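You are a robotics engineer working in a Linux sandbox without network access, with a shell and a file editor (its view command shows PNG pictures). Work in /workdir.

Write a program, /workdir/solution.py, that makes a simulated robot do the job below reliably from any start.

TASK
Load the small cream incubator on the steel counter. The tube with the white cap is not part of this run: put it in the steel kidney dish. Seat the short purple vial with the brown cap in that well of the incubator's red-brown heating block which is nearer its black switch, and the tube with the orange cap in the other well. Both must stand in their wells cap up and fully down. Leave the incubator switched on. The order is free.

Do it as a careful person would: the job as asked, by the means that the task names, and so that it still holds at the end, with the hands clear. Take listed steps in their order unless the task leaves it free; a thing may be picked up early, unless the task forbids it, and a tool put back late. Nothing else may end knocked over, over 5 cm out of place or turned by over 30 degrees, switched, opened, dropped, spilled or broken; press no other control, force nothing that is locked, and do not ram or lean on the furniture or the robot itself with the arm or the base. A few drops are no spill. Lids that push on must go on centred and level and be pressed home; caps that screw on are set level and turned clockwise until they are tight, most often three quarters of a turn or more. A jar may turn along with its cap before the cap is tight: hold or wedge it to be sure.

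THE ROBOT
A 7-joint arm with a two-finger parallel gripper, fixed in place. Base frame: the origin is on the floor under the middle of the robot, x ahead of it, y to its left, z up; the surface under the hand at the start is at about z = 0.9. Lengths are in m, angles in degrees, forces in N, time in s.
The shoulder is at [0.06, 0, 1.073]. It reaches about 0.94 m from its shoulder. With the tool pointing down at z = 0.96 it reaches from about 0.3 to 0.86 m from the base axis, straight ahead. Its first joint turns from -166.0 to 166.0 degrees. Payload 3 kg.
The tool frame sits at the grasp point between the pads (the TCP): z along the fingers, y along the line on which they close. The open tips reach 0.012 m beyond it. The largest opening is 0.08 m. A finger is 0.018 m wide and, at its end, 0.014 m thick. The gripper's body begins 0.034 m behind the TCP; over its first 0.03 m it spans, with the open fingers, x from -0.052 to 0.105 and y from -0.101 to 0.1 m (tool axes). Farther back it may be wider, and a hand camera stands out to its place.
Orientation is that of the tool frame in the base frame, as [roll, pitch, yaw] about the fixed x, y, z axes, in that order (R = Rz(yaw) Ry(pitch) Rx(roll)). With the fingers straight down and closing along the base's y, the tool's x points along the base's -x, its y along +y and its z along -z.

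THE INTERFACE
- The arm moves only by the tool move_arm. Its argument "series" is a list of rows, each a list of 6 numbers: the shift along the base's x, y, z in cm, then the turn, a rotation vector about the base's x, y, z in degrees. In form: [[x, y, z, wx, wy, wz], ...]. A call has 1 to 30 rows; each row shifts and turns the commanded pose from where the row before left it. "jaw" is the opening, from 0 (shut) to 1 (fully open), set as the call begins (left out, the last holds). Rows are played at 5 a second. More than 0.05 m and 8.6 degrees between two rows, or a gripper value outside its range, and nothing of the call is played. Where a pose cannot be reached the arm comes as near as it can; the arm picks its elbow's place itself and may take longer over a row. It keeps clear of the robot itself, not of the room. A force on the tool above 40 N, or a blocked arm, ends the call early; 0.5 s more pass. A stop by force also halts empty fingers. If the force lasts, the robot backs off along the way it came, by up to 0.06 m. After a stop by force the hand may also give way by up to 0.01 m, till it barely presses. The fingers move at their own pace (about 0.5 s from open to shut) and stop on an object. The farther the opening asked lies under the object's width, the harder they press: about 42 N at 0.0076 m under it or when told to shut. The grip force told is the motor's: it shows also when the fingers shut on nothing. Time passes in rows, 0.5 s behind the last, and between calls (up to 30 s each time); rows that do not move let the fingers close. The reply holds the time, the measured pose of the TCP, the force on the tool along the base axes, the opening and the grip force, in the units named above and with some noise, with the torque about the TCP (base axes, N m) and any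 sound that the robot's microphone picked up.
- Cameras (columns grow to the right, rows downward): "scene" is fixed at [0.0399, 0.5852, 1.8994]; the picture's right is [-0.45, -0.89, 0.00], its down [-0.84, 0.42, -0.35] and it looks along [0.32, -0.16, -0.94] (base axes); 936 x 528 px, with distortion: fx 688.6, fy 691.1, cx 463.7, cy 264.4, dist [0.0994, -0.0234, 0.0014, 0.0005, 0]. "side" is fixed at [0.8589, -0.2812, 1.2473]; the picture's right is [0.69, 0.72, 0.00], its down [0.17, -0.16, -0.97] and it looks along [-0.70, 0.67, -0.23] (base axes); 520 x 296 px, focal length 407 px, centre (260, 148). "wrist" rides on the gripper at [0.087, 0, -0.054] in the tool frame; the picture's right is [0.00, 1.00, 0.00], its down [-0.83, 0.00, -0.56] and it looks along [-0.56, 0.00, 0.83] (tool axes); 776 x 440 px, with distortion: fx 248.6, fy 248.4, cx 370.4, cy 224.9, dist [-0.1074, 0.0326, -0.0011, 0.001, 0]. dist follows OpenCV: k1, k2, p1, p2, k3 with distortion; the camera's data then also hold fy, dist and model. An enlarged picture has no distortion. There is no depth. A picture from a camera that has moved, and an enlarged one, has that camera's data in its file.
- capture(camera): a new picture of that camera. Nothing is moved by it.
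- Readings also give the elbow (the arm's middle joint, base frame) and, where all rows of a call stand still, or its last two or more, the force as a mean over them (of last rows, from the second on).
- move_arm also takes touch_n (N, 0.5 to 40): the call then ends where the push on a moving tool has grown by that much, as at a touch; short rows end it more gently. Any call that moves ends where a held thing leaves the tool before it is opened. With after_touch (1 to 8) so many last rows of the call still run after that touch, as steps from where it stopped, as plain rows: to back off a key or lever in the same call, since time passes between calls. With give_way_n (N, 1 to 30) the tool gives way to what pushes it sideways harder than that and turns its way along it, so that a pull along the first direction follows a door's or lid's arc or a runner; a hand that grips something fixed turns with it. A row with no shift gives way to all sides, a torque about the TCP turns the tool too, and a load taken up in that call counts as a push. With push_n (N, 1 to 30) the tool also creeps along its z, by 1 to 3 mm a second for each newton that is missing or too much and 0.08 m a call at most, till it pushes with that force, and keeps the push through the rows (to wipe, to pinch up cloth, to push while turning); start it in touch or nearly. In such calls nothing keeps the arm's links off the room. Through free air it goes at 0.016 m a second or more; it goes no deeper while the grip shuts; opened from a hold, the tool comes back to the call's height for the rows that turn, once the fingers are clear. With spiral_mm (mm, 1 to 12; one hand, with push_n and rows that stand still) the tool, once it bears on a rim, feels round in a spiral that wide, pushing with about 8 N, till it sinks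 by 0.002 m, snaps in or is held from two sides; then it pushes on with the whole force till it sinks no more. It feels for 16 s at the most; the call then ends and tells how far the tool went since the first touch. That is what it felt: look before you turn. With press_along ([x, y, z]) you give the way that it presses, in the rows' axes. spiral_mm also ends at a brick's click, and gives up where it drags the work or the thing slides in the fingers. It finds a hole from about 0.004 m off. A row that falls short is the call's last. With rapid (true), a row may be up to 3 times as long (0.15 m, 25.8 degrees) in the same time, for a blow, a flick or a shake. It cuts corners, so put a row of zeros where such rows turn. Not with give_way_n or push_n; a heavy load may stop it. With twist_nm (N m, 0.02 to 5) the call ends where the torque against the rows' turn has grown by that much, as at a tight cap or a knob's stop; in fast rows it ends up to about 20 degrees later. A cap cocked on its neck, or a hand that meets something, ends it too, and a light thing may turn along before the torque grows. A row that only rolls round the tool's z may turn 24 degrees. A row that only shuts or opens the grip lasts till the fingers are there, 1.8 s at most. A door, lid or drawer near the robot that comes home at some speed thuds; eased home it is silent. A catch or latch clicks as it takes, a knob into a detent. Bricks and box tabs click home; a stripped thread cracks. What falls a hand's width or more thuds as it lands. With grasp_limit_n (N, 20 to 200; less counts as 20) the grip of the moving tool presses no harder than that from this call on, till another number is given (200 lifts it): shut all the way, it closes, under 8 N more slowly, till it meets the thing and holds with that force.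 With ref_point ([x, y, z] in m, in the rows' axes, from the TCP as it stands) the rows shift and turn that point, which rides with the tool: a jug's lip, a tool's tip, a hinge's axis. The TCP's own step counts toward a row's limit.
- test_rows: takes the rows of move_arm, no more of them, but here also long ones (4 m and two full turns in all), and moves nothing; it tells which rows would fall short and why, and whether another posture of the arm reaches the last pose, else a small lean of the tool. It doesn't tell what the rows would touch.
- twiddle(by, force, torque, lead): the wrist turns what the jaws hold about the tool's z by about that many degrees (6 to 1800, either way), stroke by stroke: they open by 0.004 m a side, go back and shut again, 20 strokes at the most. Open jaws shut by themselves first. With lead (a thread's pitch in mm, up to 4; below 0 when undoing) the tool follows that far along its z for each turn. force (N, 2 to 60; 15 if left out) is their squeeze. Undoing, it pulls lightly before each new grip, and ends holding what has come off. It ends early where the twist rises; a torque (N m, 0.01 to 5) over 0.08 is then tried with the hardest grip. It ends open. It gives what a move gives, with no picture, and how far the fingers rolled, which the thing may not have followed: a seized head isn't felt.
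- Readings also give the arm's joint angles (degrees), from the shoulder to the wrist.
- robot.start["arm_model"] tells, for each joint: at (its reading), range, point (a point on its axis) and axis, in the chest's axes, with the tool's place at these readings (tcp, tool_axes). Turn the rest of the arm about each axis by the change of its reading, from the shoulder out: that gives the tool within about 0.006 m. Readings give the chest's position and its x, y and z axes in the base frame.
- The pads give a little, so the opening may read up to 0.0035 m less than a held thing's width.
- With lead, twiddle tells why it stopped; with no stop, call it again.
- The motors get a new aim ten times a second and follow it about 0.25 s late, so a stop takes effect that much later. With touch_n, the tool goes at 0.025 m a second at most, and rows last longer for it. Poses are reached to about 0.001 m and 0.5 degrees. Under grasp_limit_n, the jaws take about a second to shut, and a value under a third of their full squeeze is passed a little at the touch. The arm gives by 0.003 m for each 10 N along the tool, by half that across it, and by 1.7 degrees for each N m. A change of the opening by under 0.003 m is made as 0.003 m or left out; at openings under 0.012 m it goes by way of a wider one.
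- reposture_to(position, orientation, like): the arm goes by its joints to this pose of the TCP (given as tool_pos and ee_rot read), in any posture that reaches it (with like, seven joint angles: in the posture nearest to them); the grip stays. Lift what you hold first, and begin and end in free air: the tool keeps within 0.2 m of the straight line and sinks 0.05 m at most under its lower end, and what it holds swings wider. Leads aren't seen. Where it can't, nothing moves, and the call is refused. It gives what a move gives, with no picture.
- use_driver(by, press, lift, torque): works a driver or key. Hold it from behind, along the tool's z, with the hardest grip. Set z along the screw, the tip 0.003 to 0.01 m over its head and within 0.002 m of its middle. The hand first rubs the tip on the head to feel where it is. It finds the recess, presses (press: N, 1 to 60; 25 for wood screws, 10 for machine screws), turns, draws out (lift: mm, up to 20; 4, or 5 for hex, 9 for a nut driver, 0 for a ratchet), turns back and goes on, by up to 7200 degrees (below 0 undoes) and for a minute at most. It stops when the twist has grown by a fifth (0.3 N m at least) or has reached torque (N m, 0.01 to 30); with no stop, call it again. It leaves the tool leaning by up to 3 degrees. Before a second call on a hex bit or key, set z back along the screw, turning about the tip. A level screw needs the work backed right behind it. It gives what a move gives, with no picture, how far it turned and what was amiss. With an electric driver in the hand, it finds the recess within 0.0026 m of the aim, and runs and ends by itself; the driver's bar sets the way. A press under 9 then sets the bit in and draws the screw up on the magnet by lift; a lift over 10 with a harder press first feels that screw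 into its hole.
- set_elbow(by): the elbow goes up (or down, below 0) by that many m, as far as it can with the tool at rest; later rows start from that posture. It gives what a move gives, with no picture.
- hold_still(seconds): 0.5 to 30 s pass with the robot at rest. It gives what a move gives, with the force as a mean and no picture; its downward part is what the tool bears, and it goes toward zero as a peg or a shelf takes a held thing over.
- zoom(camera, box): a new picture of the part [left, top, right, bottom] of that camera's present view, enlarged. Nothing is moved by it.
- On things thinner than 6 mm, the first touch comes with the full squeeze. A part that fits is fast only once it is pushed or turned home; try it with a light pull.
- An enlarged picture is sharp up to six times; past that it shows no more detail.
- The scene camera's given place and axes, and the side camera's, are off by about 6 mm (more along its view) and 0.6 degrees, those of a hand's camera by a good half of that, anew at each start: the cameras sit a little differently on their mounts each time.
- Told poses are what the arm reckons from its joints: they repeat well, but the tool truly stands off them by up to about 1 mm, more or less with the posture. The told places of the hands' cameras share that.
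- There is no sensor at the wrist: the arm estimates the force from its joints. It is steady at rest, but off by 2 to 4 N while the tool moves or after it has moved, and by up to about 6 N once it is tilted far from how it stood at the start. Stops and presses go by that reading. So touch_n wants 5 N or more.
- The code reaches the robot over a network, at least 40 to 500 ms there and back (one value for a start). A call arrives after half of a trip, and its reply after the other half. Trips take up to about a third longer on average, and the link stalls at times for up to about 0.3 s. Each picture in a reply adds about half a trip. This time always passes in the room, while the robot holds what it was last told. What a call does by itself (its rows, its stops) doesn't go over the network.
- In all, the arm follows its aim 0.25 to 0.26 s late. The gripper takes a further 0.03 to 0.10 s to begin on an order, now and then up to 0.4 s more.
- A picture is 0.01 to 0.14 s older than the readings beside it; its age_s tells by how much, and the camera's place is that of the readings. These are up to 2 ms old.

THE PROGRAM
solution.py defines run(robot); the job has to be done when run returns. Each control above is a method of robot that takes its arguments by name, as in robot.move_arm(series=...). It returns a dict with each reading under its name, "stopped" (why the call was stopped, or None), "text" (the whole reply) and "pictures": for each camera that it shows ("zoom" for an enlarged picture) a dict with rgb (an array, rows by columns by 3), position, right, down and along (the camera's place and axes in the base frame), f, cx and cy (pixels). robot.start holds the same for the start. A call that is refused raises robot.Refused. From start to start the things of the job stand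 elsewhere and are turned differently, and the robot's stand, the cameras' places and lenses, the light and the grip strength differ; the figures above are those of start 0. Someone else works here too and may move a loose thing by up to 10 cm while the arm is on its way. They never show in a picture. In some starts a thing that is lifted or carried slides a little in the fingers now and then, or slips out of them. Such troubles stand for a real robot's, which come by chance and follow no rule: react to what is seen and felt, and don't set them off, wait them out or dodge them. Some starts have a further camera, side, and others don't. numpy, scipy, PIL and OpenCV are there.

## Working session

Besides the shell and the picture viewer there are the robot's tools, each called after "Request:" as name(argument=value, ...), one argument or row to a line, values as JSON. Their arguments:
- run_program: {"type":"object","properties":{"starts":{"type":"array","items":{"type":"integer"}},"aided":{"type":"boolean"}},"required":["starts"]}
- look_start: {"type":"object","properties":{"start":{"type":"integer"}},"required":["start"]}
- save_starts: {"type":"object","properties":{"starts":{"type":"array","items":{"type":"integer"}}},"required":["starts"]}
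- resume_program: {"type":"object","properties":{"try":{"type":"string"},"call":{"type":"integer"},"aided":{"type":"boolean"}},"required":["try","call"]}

Start 0 reads:
clock: 0.0
tool_pos: [0.4034, 0.2832, 1.2248]
ee_rot: [180.0, 0.0, -180.0]
contact_force: [0.0, 0.0, 0.0]
ft_torque: [0.0, 0.0, 0.0]
finger_gap: 0.0801
finger_force: 0.0
joint angles: [37.1, -20.7, 2.0, 117.8, 0.7, 82.8, 38.9]
elbow: [0.031, -0.0183, 1.3981]
chest position: [0.0, 0.0001, 1.073]
chest axes: [[1.0, 0.0, 0.0], [0.0, 1.0, 0.0], [0.0, 0.0, 1.0]]
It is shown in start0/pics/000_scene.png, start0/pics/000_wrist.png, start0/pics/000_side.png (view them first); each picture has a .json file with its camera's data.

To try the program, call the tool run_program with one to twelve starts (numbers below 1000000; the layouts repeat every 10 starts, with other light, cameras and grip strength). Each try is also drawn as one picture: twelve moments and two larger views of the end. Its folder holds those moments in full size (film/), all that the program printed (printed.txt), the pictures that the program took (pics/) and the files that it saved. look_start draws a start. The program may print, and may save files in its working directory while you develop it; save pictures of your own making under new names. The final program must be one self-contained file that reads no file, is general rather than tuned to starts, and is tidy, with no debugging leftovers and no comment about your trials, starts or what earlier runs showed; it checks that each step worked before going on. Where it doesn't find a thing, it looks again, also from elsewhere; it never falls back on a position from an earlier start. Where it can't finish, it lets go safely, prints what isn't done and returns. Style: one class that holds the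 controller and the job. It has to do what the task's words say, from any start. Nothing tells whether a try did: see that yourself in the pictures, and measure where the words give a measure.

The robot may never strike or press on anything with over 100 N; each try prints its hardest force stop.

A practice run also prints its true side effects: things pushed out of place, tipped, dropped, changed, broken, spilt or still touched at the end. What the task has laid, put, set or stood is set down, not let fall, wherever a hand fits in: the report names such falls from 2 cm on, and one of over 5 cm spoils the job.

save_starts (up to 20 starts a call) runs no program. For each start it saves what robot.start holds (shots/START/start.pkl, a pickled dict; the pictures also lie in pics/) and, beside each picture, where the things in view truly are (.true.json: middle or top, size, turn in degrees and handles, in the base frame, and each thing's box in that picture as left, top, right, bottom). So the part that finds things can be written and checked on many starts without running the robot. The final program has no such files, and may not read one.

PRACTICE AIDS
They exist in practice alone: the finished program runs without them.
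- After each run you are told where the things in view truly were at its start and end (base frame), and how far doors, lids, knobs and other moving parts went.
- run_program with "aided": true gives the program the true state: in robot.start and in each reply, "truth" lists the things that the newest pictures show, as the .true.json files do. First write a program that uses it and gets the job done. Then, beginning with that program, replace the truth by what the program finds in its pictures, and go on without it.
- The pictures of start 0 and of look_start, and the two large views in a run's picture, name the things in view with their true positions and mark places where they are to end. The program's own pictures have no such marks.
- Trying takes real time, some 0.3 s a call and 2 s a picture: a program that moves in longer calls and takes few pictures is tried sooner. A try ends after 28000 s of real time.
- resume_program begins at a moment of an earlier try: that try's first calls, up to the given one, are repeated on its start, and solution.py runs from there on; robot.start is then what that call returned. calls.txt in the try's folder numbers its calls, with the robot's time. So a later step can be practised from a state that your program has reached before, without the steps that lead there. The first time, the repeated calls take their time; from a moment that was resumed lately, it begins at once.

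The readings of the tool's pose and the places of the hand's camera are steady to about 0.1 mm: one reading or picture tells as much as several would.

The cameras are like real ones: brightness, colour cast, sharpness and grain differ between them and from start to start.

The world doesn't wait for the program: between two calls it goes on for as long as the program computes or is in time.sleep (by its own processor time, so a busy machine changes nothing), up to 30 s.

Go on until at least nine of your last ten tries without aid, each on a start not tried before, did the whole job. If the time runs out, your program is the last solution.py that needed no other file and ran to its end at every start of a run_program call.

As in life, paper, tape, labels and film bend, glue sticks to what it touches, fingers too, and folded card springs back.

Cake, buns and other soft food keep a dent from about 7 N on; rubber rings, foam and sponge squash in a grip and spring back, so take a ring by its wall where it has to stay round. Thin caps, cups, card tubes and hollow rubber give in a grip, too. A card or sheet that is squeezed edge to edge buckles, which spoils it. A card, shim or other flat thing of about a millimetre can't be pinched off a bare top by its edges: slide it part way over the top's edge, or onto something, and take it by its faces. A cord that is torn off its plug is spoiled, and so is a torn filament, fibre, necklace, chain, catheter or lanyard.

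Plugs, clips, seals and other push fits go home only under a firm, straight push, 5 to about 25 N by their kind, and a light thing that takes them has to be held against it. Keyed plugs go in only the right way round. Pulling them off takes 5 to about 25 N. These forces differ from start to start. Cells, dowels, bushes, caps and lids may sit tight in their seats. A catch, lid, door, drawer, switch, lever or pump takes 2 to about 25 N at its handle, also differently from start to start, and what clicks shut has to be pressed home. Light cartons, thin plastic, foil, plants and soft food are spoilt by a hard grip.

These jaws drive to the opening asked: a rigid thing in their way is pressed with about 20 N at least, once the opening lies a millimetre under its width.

```bash
cd /workdir; ls -laR . | head -50; cat start0/pics/*.json; nproc; python3 -V; pip list 2>/dev/null
```

```text
.:
total 16
drwxr-xr-x  4 agent agent 4096 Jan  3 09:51 .
drwxr-xr-x 22 root  root  4096 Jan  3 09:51 ..
drwxr-xr-x  2 agent agent 4096 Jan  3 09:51 pics
drwxr-xr-x  3 agent agent 4096 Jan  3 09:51 start0

./pics:
total 8
drwxr-xr-x 2 agent agent 4096 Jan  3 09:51 .
drwxr-xr-x 4 agent agent 4096 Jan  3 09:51 ..

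./start0:
total 12
drwxr-xr-x 3 agent agent 4096 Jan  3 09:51 .
drwxr-xr-x 4 agent agent 4096 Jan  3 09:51 ..
drwxr-xr-x 2 agent agent 4096 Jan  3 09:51 pics

./start0/pics:
total 1260
drwxr-xr-x 2 agent agent   4096 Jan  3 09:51 .
drwxr-xr-x 3 agent agent   4096 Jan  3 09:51 ..
-rw-r--r-- 1 agent agent    275 Jan  1  1970 000_scene.json
-rw-r--r-- 1 agent agent 663895 Jan  1  1970 000_scene.png
-rw-r--r-- 1 agent agent    195 Jan  1  1970 000_side.json
-rw-r--r-- 1 agent agent 218004 Jan  1  1970 000_side.png
-rw-r--r-- 1 agent agent    272 Jan  1  1970 000_wrist.json
-rw-r--r-- 1 agent agent 380080 Jan  1  1970 000_wrist.png
{"position": [0.0399, 0.5852, 1.8994], "right": [-0.4491, -0.8935, 0.0], "down": [-0.8355, 0.42, -0.3545], "along": [0.3167, -0.1592, -0.9351], "f": 688.6, "cx": 463.7, "cy": 264.4, "fy": 691.1, "dist": [0.0994, -0.0234, 0.0014, 0.0005, 0], "model": "radial", "age_s": 0.077}{"position": [0.8589, -0.2812, 1.2473], "right": [0.691, 0.7229, 0.0], "down": [0.1674, -0.16, -0.9728], "along": [-0.7033, 0.6722, -0.2315], "f": 406.6, "cx": 260.0, "cy": 148.0, "age_s": 0.077}{"position": [0.3164, 0.2821, 1.2781], "right": [0.0016, 1.0, -0.001], "down": [0.8272, -0.0008, 0.562], "along": [0.562, -0.0018, -0.8272], "f": 248.6, "cx": 370.4, "cy": 224.9, "fy": 248.4, "dist": [-0.1074, 0.0326, -0.0011, 0.001, 0], "model": "radial", "age_s": 0.044}2
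Python 3.13.15
```

View /workdir/start0/pics/000_scene.png

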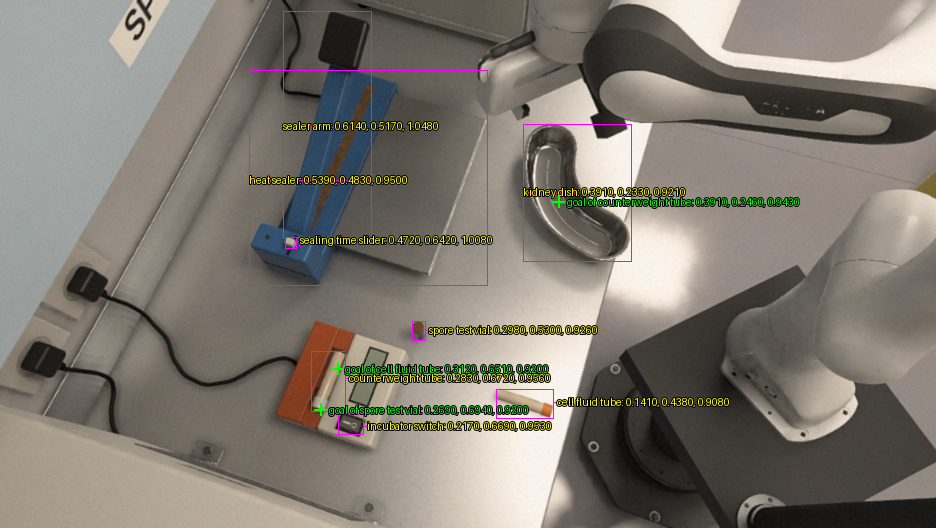

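View /workdir/start0/pics/000_wrist.png

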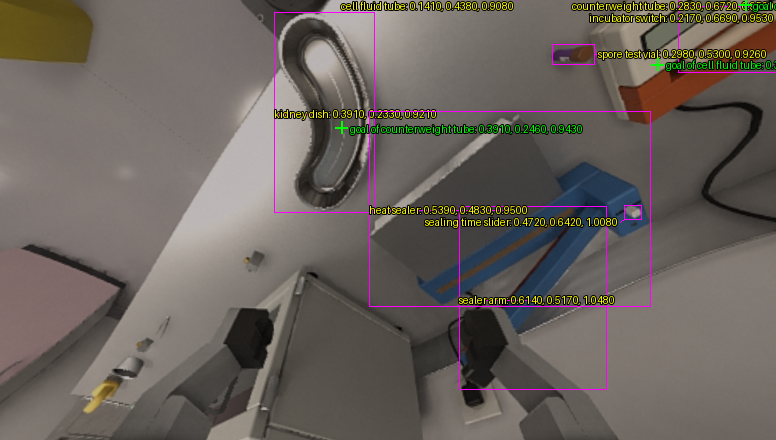

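View /workdir/start0/pics/000_side.png

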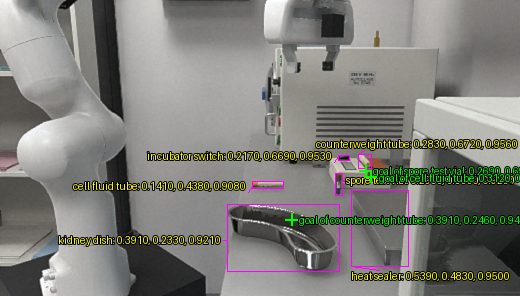

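Request:
save_starts(
  starts=[0,1,2,3,4,5,6,7,8,9,10,11,12,13,14,15,16,17,18,19],
)

```text
shots/0: start.pkl, pics/000_scene.true.json, pics/000_wrist.true.json, pics/000_side.true.json
shots/1: start.pkl, pics/000_scene.true.json, pics/000_wrist.true.json, pics/000_side.true.json
shots/2: start.pkl, pics/000_scene.true.json, pics/000_wrist.true.json, pics/000_side.true.json
shots/3: start.pkl, pics/000_scene.true.json, pics/000_wrist.true.json, pics/000_side.true.json
shots/4: start.pkl, pics/000_scene.true.json, pics/000_wrist.true.json, pics/000_side.true.json
shots/5: start.pkl, pics/000_scene.true.json, pics/000_wrist.true.json, pics/000_side.true.json
shots/6: start.pkl, pics/000_scene.true.json, pics/000_wrist.true.json, pics/000_side.true.json
shots/7: start.pkl, pics/000_scene.true.json, pics/000_wrist.true.json, pics/000_side.true.json
shots/8: start.pkl, pics/000_scene.true.json, pics/000_wrist.true.json, pics/000_side.true.json
shots/9: start.pkl, pics/000_scene.true.json, pics/000_wrist.true.json, pics/000_side.true.json
shots/10: start.pkl, pics/000_scene.true.json, pics/000_wrist.true.json, pics/000_side.true.json
shots/11: start.pkl, pics/000_scene.true.json, pics/000_wrist.true.json, pics/000_side.true.json
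shots/12: start.pkl, pics/000_scene.true.json, pics/000_wrist.true.json, pics/000_side.true.json
shots/13: start.pkl, pics/000_scene.true.json, pics/000_wrist.true.json, pics/000_side.true.json
shots/14: start.pkl, pics/000_scene.true.json, pics/000_wrist.true.json, pics/000_side.true.json
shots/15: start.pkl, pics/000_scene.true.json, pics/000_wrist.true.json, pics/000_side.true.json
shots/16: start.pkl, pics/000_scene.true.json, pics/000_wrist.true.json, pics/000_side.true.json
shots/17: start.pkl, pics/000_scene.true.json, pics/000_wrist.true.json, pics/000_side.true.json
shots/18: start.pkl, pics/000_scene.true.json, pics/000_wrist.true.json, pics/000_side.true.json
shots/19: start.pkl, pics/000_scene.true.json, pics/000_wrist.true.json, pics/000_side.true.json
```

```bash
cd /workdir; ls -R shots/0; cat shots/0/pics/000_scene.true.json; echo; python3 -c "
import pickle
d=pickle.load(open('shots/0/start.pkl','rb'))
for k,v in d.items():
    if k=='pictures':
        for c,p in v.items(): print(c,{a:(b.shape if hasattr(b,'shape') and a=='rgb' else b) for a,b in p.items()})
    else: print(k,repr(v))
"; python3 -c "
import numpy, scipy, cv2, PIL; print(numpy.__version__, scipy.__version__, cv2.__version__, PIL.__version__)"; python3 -c "import matplotlib; print(matplotlib.__version__)"; free -g
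```

```text
shots/0:
pics
start.pkl

shots/0/pics:
000_scene.json
000_scene.png
000_scene.true.json
000_side.json
000_side.png
000_side.true.json
000_wrist.json
000_wrist.png
000_wrist.true.json
{"time_s": 0.0, "things": [{"name": "counterweight tube", "centre": [0.283, 0.672, 0.956], "size": [0.017, 0.016, 0.08], "yaw": -135.0, "tilt": 90, "foot_top_z": [0.948, 0.964], "box": [311, 351, 345, 411]}, {"name": "kidney dish", "centre": [0.391, 0.233, 0.921], "size": [0.25, 0.115, 0.042], "yaw": 178.0, "tilt": 0, "foot_top_z": [0.9, 0.942], "box": [523, 124, 631, 261]}, {"name": "spore test vial", "centre": [0.298, 0.53, 0.926], "size": [0.016, 0.016, 0.052], "yaw": 121.0, "tilt": 0, "foot_top_z": [0.9, 0.952], "box": [412, 321, 425, 340]}, {"name": "incubator left well", "top": [0.269, 0.694, 0.92], "size": [0.022, 0.022], "yaw": -45.0}, {"name": "cell fluid tube", "centre": [0.141, 0.438, 0.908], "size": [0.017, 0.016, 0.08], "yaw": -45.0, "tilt": 90, "foot_top_z": [0.9, 0.916], "box": [496, 389, 553, 418]}, {"name": "incubator right well", "top": [0.312, 0.651, 0.92], "size": [0.022, 0.022], "yaw": -45.0}, {"name": "incubator switch", "centre": [0.217, 0.669, 0.953], "handles": [[0.216, 0.669, 0.958]], "moves": "turns", "axis": [-0.71, 0.71, 0.0], "pivot": [0.217, 0.67, 0.951], "now": -12.0, "shut_open": [-12.0, 12.0], "box": [338, 414, 363, 434]}, {"name": "sealer arm", "centre": [0.614, 0.517, 1.048], "handles": [[0.672, 0.46, 1.112]], "moves": "turns", "axis": [0.71, 0.71, 0.0], "pivot": [0.484, 0.647, 0.97], "now": -24.0, "shut_open": [-24.0, 0.0], "box": [283, 11, 371, 237]}, {"name": "heat sealer", "centre": [0.539, 0.483, 0.95], "size": [0.36, 0.245, 0.1], "yaw": -45.0, "tilt": 0, "foot_top_z": [0.9, 1.0], "box": [249, 70, 487, 285]}, {"name": "sealing time slider",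 "centre": [0.472, 0.642, 1.008], "handles": [[0.472, 0.642, 1.009]], "moves": "slides", "axis": [0.71, -0.71, 0.0], "now": 0.012, "shut_open": [0.0, 0.024], "box": [285, 237, 296, 248]}]}
stopped None
text 'clock: 0.0\ntool_pos: [0.4034, 0.2832, 1.2248]\nee_rot: [180.0, 0.0, -180.0]\ncontact_force: [0.0, 0.0, 0.0]\nft_torque: [0.0, 0.0, 0.0]\nfinger_gap: 0.0801\nfinger_force: 0.0\njoint angles: [37.1, -20.7, 2.0, 117.8, 0.7, 82.8, 38.9]\nelbow: [0.031, -0.0183, 1.3981]\nchest position: [0.0, 0.0001, 1.073]\nchest axes: [[1.0, 0.0, 0.0], [0.0, 1.0, 0.0], [0.0, 0.0, 1.0]]'
clock 0.0
tool_pos [0.4034, 0.2832, 1.2248]
ee_rot [180.0, 0.0, -180.0]
contact_force [0.0, 0.0, 0.0]
ft_torque [0.0, 0.0, 0.0]
finger_gap 0.0801
finger_force 0.0
joint angles [37.1, -20.7, 2.0, 117.8, 0.7, 82.8, 38.9]
elbow [0.031, -0.0183, 1.3981]
chest position [0.0, 0.0001, 1.073]
chest axes [[1.0, 0.0, 0.0], [0.0, 1.0, 0.0], [0.0, 0.0, 1.0]]
scene {'position': array([0.0399, 0.5852, 1.8994]), 'right': array([-0.4491, -0.8935,  0.    ]), 'down': array([-0.8355,  0.42  , -0.3545]), 'along': array([ 0.3167, -0.1592, -0.9351]), 'f': 688.6, 'cx': 463.7, 'cy': 264.4, 'fy': 691.1, 'dist': array([ 0.0994, -0.0234,  0.0014,  0.0005,  0.    ]), 'model': 'radial', 'age_s': 0.077, 'rgb': (528, 936, 3)}
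wrist {'position': array([0.3164, 0.2821, 1.2781]), 'right': array([ 0.0016,  1.    , -0.001 ]), 'down': array([ 8.272e-01, -8.000e-04,  5.620e-01]), 'along': array([ 0.562 , -0.0018, -0.8272]), 'f': 248.6, 'cx': 370.4, 'cy': 224.9, 'fy': 248.4, 'dist': array([-0.1074,  0.0326, -0.0011,  0.001 ,  0.    ]), 'model': 'radial', 'age_s': 0.044, 'rgb': (440, 776, 3)}
side {'position': array([ 0.8589, -0.2812,  1.2473]), 'right': array([0.691 , 0.7229, 0.    ]), 'down': array([ 0.1674, -0.16  , -0.9728]), 'along': array([-0.7033,  0.6722, -0.2315]), 'f': 406.6, 'cx': 260.0, 'cy': 148.0, 'age_s': 0.077, 'rgb': (296, 520, 3)}
arm_model {'at': [37.11, -20.67, 1.99, 117.81, 0.71, 82.84, 38.87], 'range': [[-164.0, 164.0], [-99.0, 99.0], [-164.0, 164.0], [6.0, 174.0], [-164.0, 164.0], [-33.0, 179.0], [-209.0, 119.0]], 'point': [[0.06, 0.0, 0.0], [0.06, 0.0, 0.0], [-0.029, -0.0673, 0.2957], [0.0308, -0.0185, 0.3248], [0.3348, 0.228, 0.3588], [0.3348, 0.228, 0.3588], [0.4033, 0.2832, 0.2518]], 'axis': [[0.0, 0.0, 1.0], [-0.6033, 0.7975, 0.0], [-0.2815, -0.213, 0.9356], [-0.6289, 0.7774, -0.0123], [0.7724, 0.6229, -0.1244], [-0.6277, 0.7784, 0.0], [0.0001, 0.0001, -1.0]], 'slides': [False, False, False, False, False, False, False], 'tcp': [0.4033, 0.2832, 0.1518], 'tool_axes': [[-1.0, -0.0002, -0.0001], [-0.0002, 1.0, 0.0001], [0.0001, 0.0001, -1.0]]}
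2.3.5 1.16.1 4.12.0 12.3.0
               total        used        free      shared  buff/cache   available
Mem:               3           0           3           0           0           3
Swap:              0           0           0Traceback (most recent call last):
  File "<string>", line 1, in <module>
    import matplotlib; print(matplotlib.__version__)
    ^^^^^^^^^^^^^^^^^
ModuleNotFoundError: No module named 'matplotlib'
```

```bash
cd /workdir; mkdir -p dev v; cat > dev/truths.py <<'E'
import json,glob,pickle,sys
for s in map(int,sys.argv[1:]):
    d=pickle.load(open(f'shots/{s}/start.pkl','rb'))
    print('==',s,d['tool_pos'],d['ee_rot'],d['joint angles'],list(d['pictures']), d['pictures']['scene']['position'], d['pictures']['scene']['rgb'].shape, d['pictures']['wrist']['rgb'].shape, d['pictures']['wrist']['f'])
    seen={}
    for f in glob.glob(f'shots/{s}/pics/*.true.json'):
        for t in json.load(open(f))['things']: seen.setdefault(t['name'],t)
    for n in sorted(seen):
        t=seen[n]
        if n in('sealer arm','sealing time slider'): continue
        print('   ',n,t.get('centre',t.get('top')),t.get('size'),t.get('yaw'),t.get('tilt'),t.get('now',''),t.get('axis',''))
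E
python3 dev/truths.py 0 1 2 3 4 5 6 7 8 9 10 11
```

```text
== 0 [0.4034, 0.2832, 1.2248] [180.0, 0.0, -180.0] [37.1, -20.7, 2.0, 117.8, 0.7, 82.8, 38.9] ['scene', 'wrist', 'side'] [0.0399 0.5852 1.8994] (528, 936, 3) (440, 776, 3) 248.6
    cell fluid tube [0.141, 0.438, 0.908] [0.017, 0.016, 0.08] -45.0 90  
    counterweight tube [0.283, 0.672, 0.956] [0.017, 0.016, 0.08] -135.0 90  
    heat sealer [0.539, 0.483, 0.95] [0.36, 0.245, 0.1] -45.0 0  
    incubator left well [0.269, 0.694, 0.92] [0.022, 0.022] -45.0 None  
    incubator right well [0.312, 0.651, 0.92] [0.022, 0.022] -45.0 None  
    incubator switch [0.217, 0.669, 0.953] None None None -12.0 [-0.71, 0.71, 0.0]
    kidney dish [0.391, 0.233, 0.921] [0.25, 0.115, 0.042] 178.0 0  
    spore test vial [0.298, 0.53, 0.926] [0.016, 0.016, 0.052] 121.0 0  
== 1 [0.3443, 0.4017, 1.2623] [-180.0, 0.0, 180.0] [53.2, -11.6, 1.3, 103.4, 0.3, 88.1, 54.5] ['scene', 'wrist', 'side'] [-0.0023  0.5192  2.2791] (528, 936, 3) (440, 776, 3) 248.6
    cell fluid tube [0.106, 0.403, 0.908] [0.017, 0.016, 0.08] -45.0 90  
    counterweight tube [0.248, 0.637, 0.956] [0.017, 0.016, 0.08] -135.0 90  
    heat sealer [0.504, 0.447, 0.95] [0.36, 0.245, 0.1] -45.0 0  
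    incubator left well [0.234, 0.658, 0.92] [0.022, 0.022] -45.0 None  
    incubator right well [0.276, 0.616, 0.92] [0.022, 0.022] -45.0 None  
    incubator switch [0.181, 0.634, 0.953] None None None -12.0 [-0.71, 0.71, 0.0]
    kidney dish [0.375, 0.173, 0.921] [0.25, 0.115, 0.042] -161.0 0  
    spore incubator [0.24, 0.622, 0.924] [0.14, 0.14, 0.048] -45.0 0  
    spore test vial [0.141, 0.288, 0.926] [0.016, 0.016, 0.052] 25.0 0  
== 2 [0.4288, 0.3078, 1.2763] [-180.0, 0.0, -180.0] [36.8, -13.1, 2.7, 102.9, 0.6, 90.2, 39.3] ['scene', 'wrist', 'side'] [ 0.4728 -0.0102  2.2779] (528, 936, 3) (440, 776, 3) 248.6
    autoclave lock lever [0.367, 0.678, 1.115] None None None 0.0 [1.0, 0.0, 0.0]
    autoclave program dial [0.389, 0.585, 1.155] None None None 0.0 [1.0, 0.0, 0.0]
    autoclave start key [0.396, 0.573, 1.065] None None None -0.0 [1.0, 0.0, 0.0]
    autoclave stop key [0.396, 0.573, 1.03] None None None -0.0 [1.0, 0.0, 0.0]
    autoclave switch [0.395, 0.573, 0.971] None None None 12.0 [0.0, 1.0, 0.0]
    cell fluid tube [0.36, 0.31, 0.908] [0.017, 0.016, 0.08] -90.0 90  
    counterweight tube [0.626, 0.375, 0.956] [0.017, 0.016, 0.08] -180.0 90  
    incubator left well [0.631, 0.4, 0.92] [0.022, 0.022] -90.0 None  
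    incubator right well [0.631, 0.34, 0.92] [0.022, 0.022] -90.0 None  
    incubator switch [0.576, 0.42, 0.953] None None None -12.0 [0.0, 1.0, 0.0]
    kidney dish [0.397, 0.074, 0.921] [0.25, 0.115, 0.042] -11.0 0  
    spore incubator [0.61, 0.37, 0.924] [0.14, 0.14, 0.048] -90.0 0  
    spore test vial [0.34, 0.197, 0.926] [0.016, 0.016, 0.052] 93.0 0  
== 3 [0.2441, 0.4978, 1.2654] [-180.0, 0.0, -180.0] [68.5, -4.4, 1.1, 95.1, 0.1, 89.3, 69.6] ['scene', 'wrist', 'side'] [ 0.5972 -0.0548  2.0107] (528, 936, 3) (440, 776, 3) 248.6
    autoclave door [0.494, 0.723, 1.09] None None None 0.0 [0.0, 0.0, -1.0]
    autoclave lock lever [0.467, 0.578, 1.115] None None None 0.0 [1.0, 0.0, 0.0]
    autoclave program dial [0.489, 0.485, 1.155] None None None 0.0 [1.0, 0.0, 0.0]
    autoclave start key [0.496, 0.473, 1.065] None None None -0.0 [1.0, 0.0, 0.0]
    autoclave stop key [0.496, 0.473, 1.03] None None None -0.0 [1.0, 0.0, 0.0]
    autoclave switch [0.495, 0.473, 0.971] None None None 12.0 [0.0, 1.0, 0.0]
    cell fluid tube [0.46, 0.21, 0.908] [0.017, 0.016, 0.08] -90.0 90  
    counterweight tube [0.726, 0.275, 0.956] [0.017, 0.016, 0.08] -180.0 90  
    incubator left well [0.731, 0.3, 0.92] [0.022, 0.022] -90.0 None  
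    incubator right well [0.731, 0.24, 0.92] [0.022, 0.022] -90.0 None  
    incubator switch [0.676, 0.32, 0.953] None None None -12.0 [0.0, 1.0, 0.0]
    kidney dish [0.44, -0.141, 0.921] [0.25, 0.115, 0.042] 88.0 0  
    spore test vial [0.416, 0.177, 0.926] [0.016, 0.016, 0.052] 39.0 0  
== 4 [0.2876, 0.3128, 1.2712] [179.9, 0.0, -180.0] [48.1, -29.6, 4.2, 118.4, 2.2, 91.0, 51.8] ['scene', 'wrist', 'side'] [0.4916 0.0901 1.9117] (528, 936, 3) (440, 776, 3) 248.6
    autoclave lock lever [0.367, 0.678, 1.115] None None None 0.0 [1.0, 0.0, 0.0]
    autoclave program dial [0.389, 0.585, 1.155] None None None 0.0 [1.0, 0.0, 0.0]
    autoclave start key [0.396, 0.573, 1.065] None None None -0.0 [1.0, 0.0, 0.0]
    autoclave stop key [0.396, 0.573, 1.03] None None None -0.0 [1.0, 0.0, 0.0]
    autoclave switch [0.395, 0.573, 0.971] None None None 12.0 [0.0, 1.0, 0.0]
    cell fluid tube [0.36, 0.31, 0.908] [0.017, 0.016, 0.08] -90.0 90  
    counterweight tube [0.626, 0.375, 0.956] [0.017, 0.016, 0.08] -180.0 90  
    incubator left well [0.631, 0.4, 0.92] [0.022, 0.022] -90.0 None  
    incubator right well [0.631, 0.34, 0.92] [0.022, 0.022] -90.0 None  
    incubator switch [0.576, 0.42, 0.953] None None None -12.0 [0.0, 1.0, 0.0]
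    kidney dish [0.412, 0.133, 0.921] [0.25, 0.115, 0.042] -77.0 0  
    spore test vial [0.33, 0.365, 0.926] [0.016, 0.016, 0.052] 175.0 0  
== 5 [0.5328, 0.0715, 1.2964] [180.0, 0.1, 180.0] [6.7, -12.7, 1.6, 99.5, 0.3, 93.1, 8.3] ['scene', 'wrist', 'side'] [0.3737 0.1459 1.9612] (528, 936, 3) (440, 776, 3) 248.6
    cell fluid tube [0.36, 0.26, 0.908] [0.017, 0.016, 0.08] -90.0 90  
    counterweight tube [0.626, 0.325, 0.956] [0.017, 0.016, 0.08] -180.0 90  
    heat sealer [0.673, 0.01, 0.95] [0.36, 0.245, 0.1] -90.0 0  
    incubator left well [0.631, 0.35, 0.92] [0.022, 0.022] -90.0 None  
    incubator right well [0.631, 0.29, 0.92] [0.022, 0.022] -90.0 None  
    incubator switch [0.577, 0.37, 0.953] None None None -12.0 [0.0, 1.0, 0.0]
    kidney dish [0.407, -0.06, 0.921] [0.25, 0.115, 0.042] 54.0 0  
    spore test vial [0.373, 0.353, 0.926] [0.016, 0.016, 0.052] 125.0 0  
== 6 [0.271, 0.4131, 1.2276] [180.0, 0.0, 179.9] [60.9, -17.3, 1.7, 114.2, 0.5, 83.1, 62.5] ['scene', 'wrist', 'side'] [0.2032 0.2175 1.8854] (528, 936, 3) (440, 776, 3) 248.6
    autoclave door [0.444, 0.773, 1.09] None None None 0.0 [0.0, 0.0, -1.0]
    autoclave lock lever [0.417, 0.628, 1.115] None None None 0.0 [1.0, 0.0, 0.0]
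    autoclave program dial [0.439, 0.535, 1.155] None None None 0.0 [1.0, 0.0, 0.0]
    autoclave start key [0.447, 0.523, 1.065] None None None -0.0 [1.0, 0.0, 0.0]
    autoclave stop key [0.447, 0.523, 1.03] None None None -0.0 [1.0, 0.0, 0.0]
    autoclave switch [0.445, 0.523, 0.971] None None None 12.0 [0.0, 1.0, 0.0]
    cell fluid tube [0.41, 0.26, 0.908] [0.017, 0.016, 0.08] -90.0 90  
    counterweight tube [0.676, 0.325, 0.956] [0.017, 0.016, 0.08] -180.0 90  
    incubator left well [0.681, 0.35, 0.92] [0.022, 0.022] -90.0 None  
    incubator right well [0.681, 0.29, 0.92] [0.022, 0.022] -90.0 None  
    incubator switch [0.627, 0.37, 0.953] None None None -12.0 [0.0, 1.0, 0.0]
    kidney dish [0.44, 0.073, 0.921] [0.25, 0.115, 0.042] -59.0 0  
    spore test vial [0.496, 0.303, 0.926] [0.016, 0.016, 0.052] -40.0 0  
== 7 [0.2034, 0.3891, 1.238] [-180.0, 0.0, 179.9] [69.0, -25.7, 0.6, 120.3, 0.3, 85.4, 69.6] ['scene', 'wrist', 'side'] [0.4872 0.3629 2.2601] (528, 936, 3) (440, 776, 3) 248.6
    autoclave lock lever [0.417, 0.628, 1.115] None None None 0.0 [1.0, 0.0, 0.0]
    autoclave program dial [0.439, 0.535, 1.155] None None None 0.0 [1.0, 0.0, 0.0]
    autoclave start key [0.447, 0.523, 1.065] None None None -0.0 [1.0, 0.0, 0.0]
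    autoclave stop key [0.447, 0.523, 1.03] None None None -0.0 [1.0, 0.0, 0.0]
    autoclave switch [0.445, 0.523, 0.971] None None None 12.0 [0.0, 1.0, 0.0]
    cell fluid tube [0.41, 0.26, 0.908] [0.017, 0.016, 0.08] -90.0 90  
    counterweight tube [0.676, 0.325, 0.956] [0.017, 0.016, 0.08] -180.0 90  
    incubator left well [0.681, 0.35, 0.92] [0.022, 0.022] -90.0 None  
    incubator right well [0.681, 0.29, 0.92] [0.022, 0.022] -90.0 None  
    incubator switch [0.627, 0.37, 0.953] None None None -12.0 [0.0, 1.0, 0.0]
    kidney dish [0.454, 0.093, 0.921] [0.25, 0.115, 0.042] 105.0 0  
    spore test vial [0.451, 0.36, 0.926] [0.016, 0.016, 0.052] 132.0 0  
== 8 [0.5292, -0.0113, 1.3047] [-180.0, 0.0, -180.0] [0.2, -13.8, -1.3, 99.3, -0.3, 94.4, -1.1] ['scene', 'wrist', 'side'] [0.3922 0.2661 1.9118] (528, 936, 3) (440, 776, 3) 248.6
    cell fluid tube [0.41, 0.26, 0.908] [0.017, 0.016, 0.08] -90.0 90  
    counterweight tube [0.676, 0.325, 0.956] [0.017, 0.016, 0.08] -180.0 90  
    incubator left well [0.681, 0.35, 0.92] [0.022, 0.022] -90.0 None  
    incubator right well [0.681, 0.29, 0.92] [0.022, 0.022] -90.0 None  
    incubator switch [0.627, 0.37, 0.953] None None None -12.0 [0.0, 1.0, 0.0]
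    kidney dish [0.442, 0.066, 0.921] [0.25, 0.115, 0.042] 135.0 0  
    spore test vial [0.384, 0.385, 0.926] [0.016, 0.016, 0.052] 154.0 0  
== 9 [0.0252, 0.4295, 1.2553] [179.8, 0.0, -179.9] [44.3, -30.5, 37.3, 114.3, 18.0, 90.6, 77.7] ['scene', 'wrist', 'side'] [0.3928 0.4638 1.9262] (528, 936, 3) (440, 776, 3) 248.6
    autoclave lock lever [-0.114, 0.774, 1.115] None None None 0.0 [0.71, 0.71, 0.0]
    autoclave program dial [-0.033, 0.724, 1.155] None None None 0.0 [0.71, 0.71, 0.0]
    autoclave start key [-0.019, 0.721, 1.065] None None None -0.0 [0.71, 0.71, 0.0]
    autoclave stop key [-0.019, 0.721, 1.03] None None None -0.0 [0.71, 0.71, 0.0]
    autoclave switch [-0.02, 0.72, 0.971] None None None 12.0 [-0.71, 0.71, 0.0]
    cell fluid tube [0.141, 0.509, 0.908] [0.017, 0.016, 0.08] -45.0 90  
    counterweight tube [0.283, 0.743, 0.956] [0.017, 0.016, 0.08] -135.0 90  
    incubator left well [0.269, 0.764, 0.92] [0.022, 0.022] -45.0 None  
    incubator right well [0.312, 0.722, 0.92] [0.022, 0.022] -45.0 None  
    incubator switch [0.217, 0.74, 0.953] None None None -12.0 [-0.71, 0.71, 0.0]
    kidney dish [0.324, 0.383, 0.921] [0.25, 0.115, 0.042] 97.0 0  
    spore test vial [0.218, 0.615, 0.926] [0.016, 0.016, 0.052] -146.0 0  
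== 10 [0.1728, 0.5149, 1.2765] [-180.0, 0.0, 180.0] [76.3, -4.7, 1.2, 93.7, 0.1, 90.9, 77.6] ['scene', 'wrist', 'side'] [0.3566 0.3183 1.97  ] (528, 936, 3) (440, 776, 3) 248.6
    autoclave lock lever [-0.114, 0.704, 1.115] None None None 0.0 [0.71, 0.71, 0.0]
    autoclave program dial [-0.032, 0.654, 1.155] None None None 0.0 [0.71, 0.71, 0.0]
    autoclave start key [-0.019, 0.65, 1.065] None None None -0.0 [0.71, 0.71, 0.0]
    autoclave stop key [-0.019, 0.65, 1.03] None None None -0.0 [0.71, 0.71, 0.0]
    autoclave switch [-0.02, 0.649, 0.971] None None None 12.0 [-0.71, 0.71, 0.0]
    cell fluid tube [0.141, 0.438, 0.908] [0.017, 0.016, 0.08] -45.0 90  
    counterweight tube [0.283, 0.672, 0.956] [0.017, 0.016, 0.08] -135.0 90  
    incubator left well [0.269, 0.694, 0.92] [0.022, 0.022] -45.0 None  
    incubator right well [0.312, 0.651, 0.92] [0.022, 0.022] -45.0 None  
    incubator switch [0.217, 0.669, 0.953] None None None -12.0 [-0.71, 0.71, 0.0]
    kidney dish [0.391, 0.233, 0.921] [0.25, 0.115, 0.042] 178.0 0  
    spore incubator [0.276, 0.658, 0.924] [0.14, 0.14, 0.048] -45.0 0  
    spore test vial [0.298, 0.53, 0.926] [0.016, 0.016, 0.052] 121.0 0  
== 11 [0.1874, 0.4475, 1.2542] [180.0, 0.0, 180.0] [71.3, -16.5, 2.3, 109.6, 0.7, 86.9, 73.5] ['scene', 'wrist', 'side'] [0.4791 0.1257 2.2919] (528, 936, 3) (440, 776, 3) 248.6
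    autoclave lock lever [-0.149, 0.668, 1.115] None None None 0.0 [0.71, 0.71, 0.0]
    autoclave program dial [-0.068, 0.618, 1.155] None None None 0.0 [0.71, 0.71, 0.0]
    autoclave start key [-0.054, 0.615, 1.065] None None None -0.0 [0.71, 0.71, 0.0]
    autoclave stop key [-0.054, 0.615, 1.03] None None None -0.0 [0.71, 0.71, 0.0]
    autoclave switch [-0.055, 0.613, 0.971] None None None 12.0 [-0.71, 0.71, 0.0]
    cell fluid tube [0.106, 0.403, 0.908] [0.017, 0.016, 0.08] -45.0 90  
    counterweight tube [0.248, 0.637, 0.956] [0.017, 0.016, 0.08] -135.0 90  
    incubator left well [0.234, 0.658, 0.92] [0.022, 0.022] -45.0 None  
    incubator right well [0.276, 0.616, 0.92] [0.022, 0.022] -45.0 None  
    incubator switch [0.181, 0.634, 0.953] None None None -12.0 [-0.71, 0.71, 0.0]
    kidney dish [0.375, 0.173, 0.921] [0.25, 0.115, 0.042] -161.0 0  
    spore incubator [0.24, 0.622, 0.924] [0.14, 0.14, 0.048] -45.0 0  
    spore test vial [0.141, 0.288, 0.926] [0.016, 0.016, 0.052] 25.0 0  
```

```bash
cd /workdir; python3 -c "
import pickle,cv2,numpy as np
ims=[pickle.load(open(f'shots/{s}/start.pkl','rb'))['pictures']['scene']['rgb'] for s in range(20)]
for k in range(3):
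    a=[]
    for i in range(k*4,k*4+4):
        im=cv2.resize(ims[i],(936,528)).copy(); cv2.putText(im,str(i),(10,30),0,1,(255,0,0),2); a.append(im)
    cv2.imwrite(f'v/sc{k}.png',np.vstack([np.hstack(a[:2]),np.hstack(a[2:])])[:,:,::-1])
"
```

```text
(no output)
```

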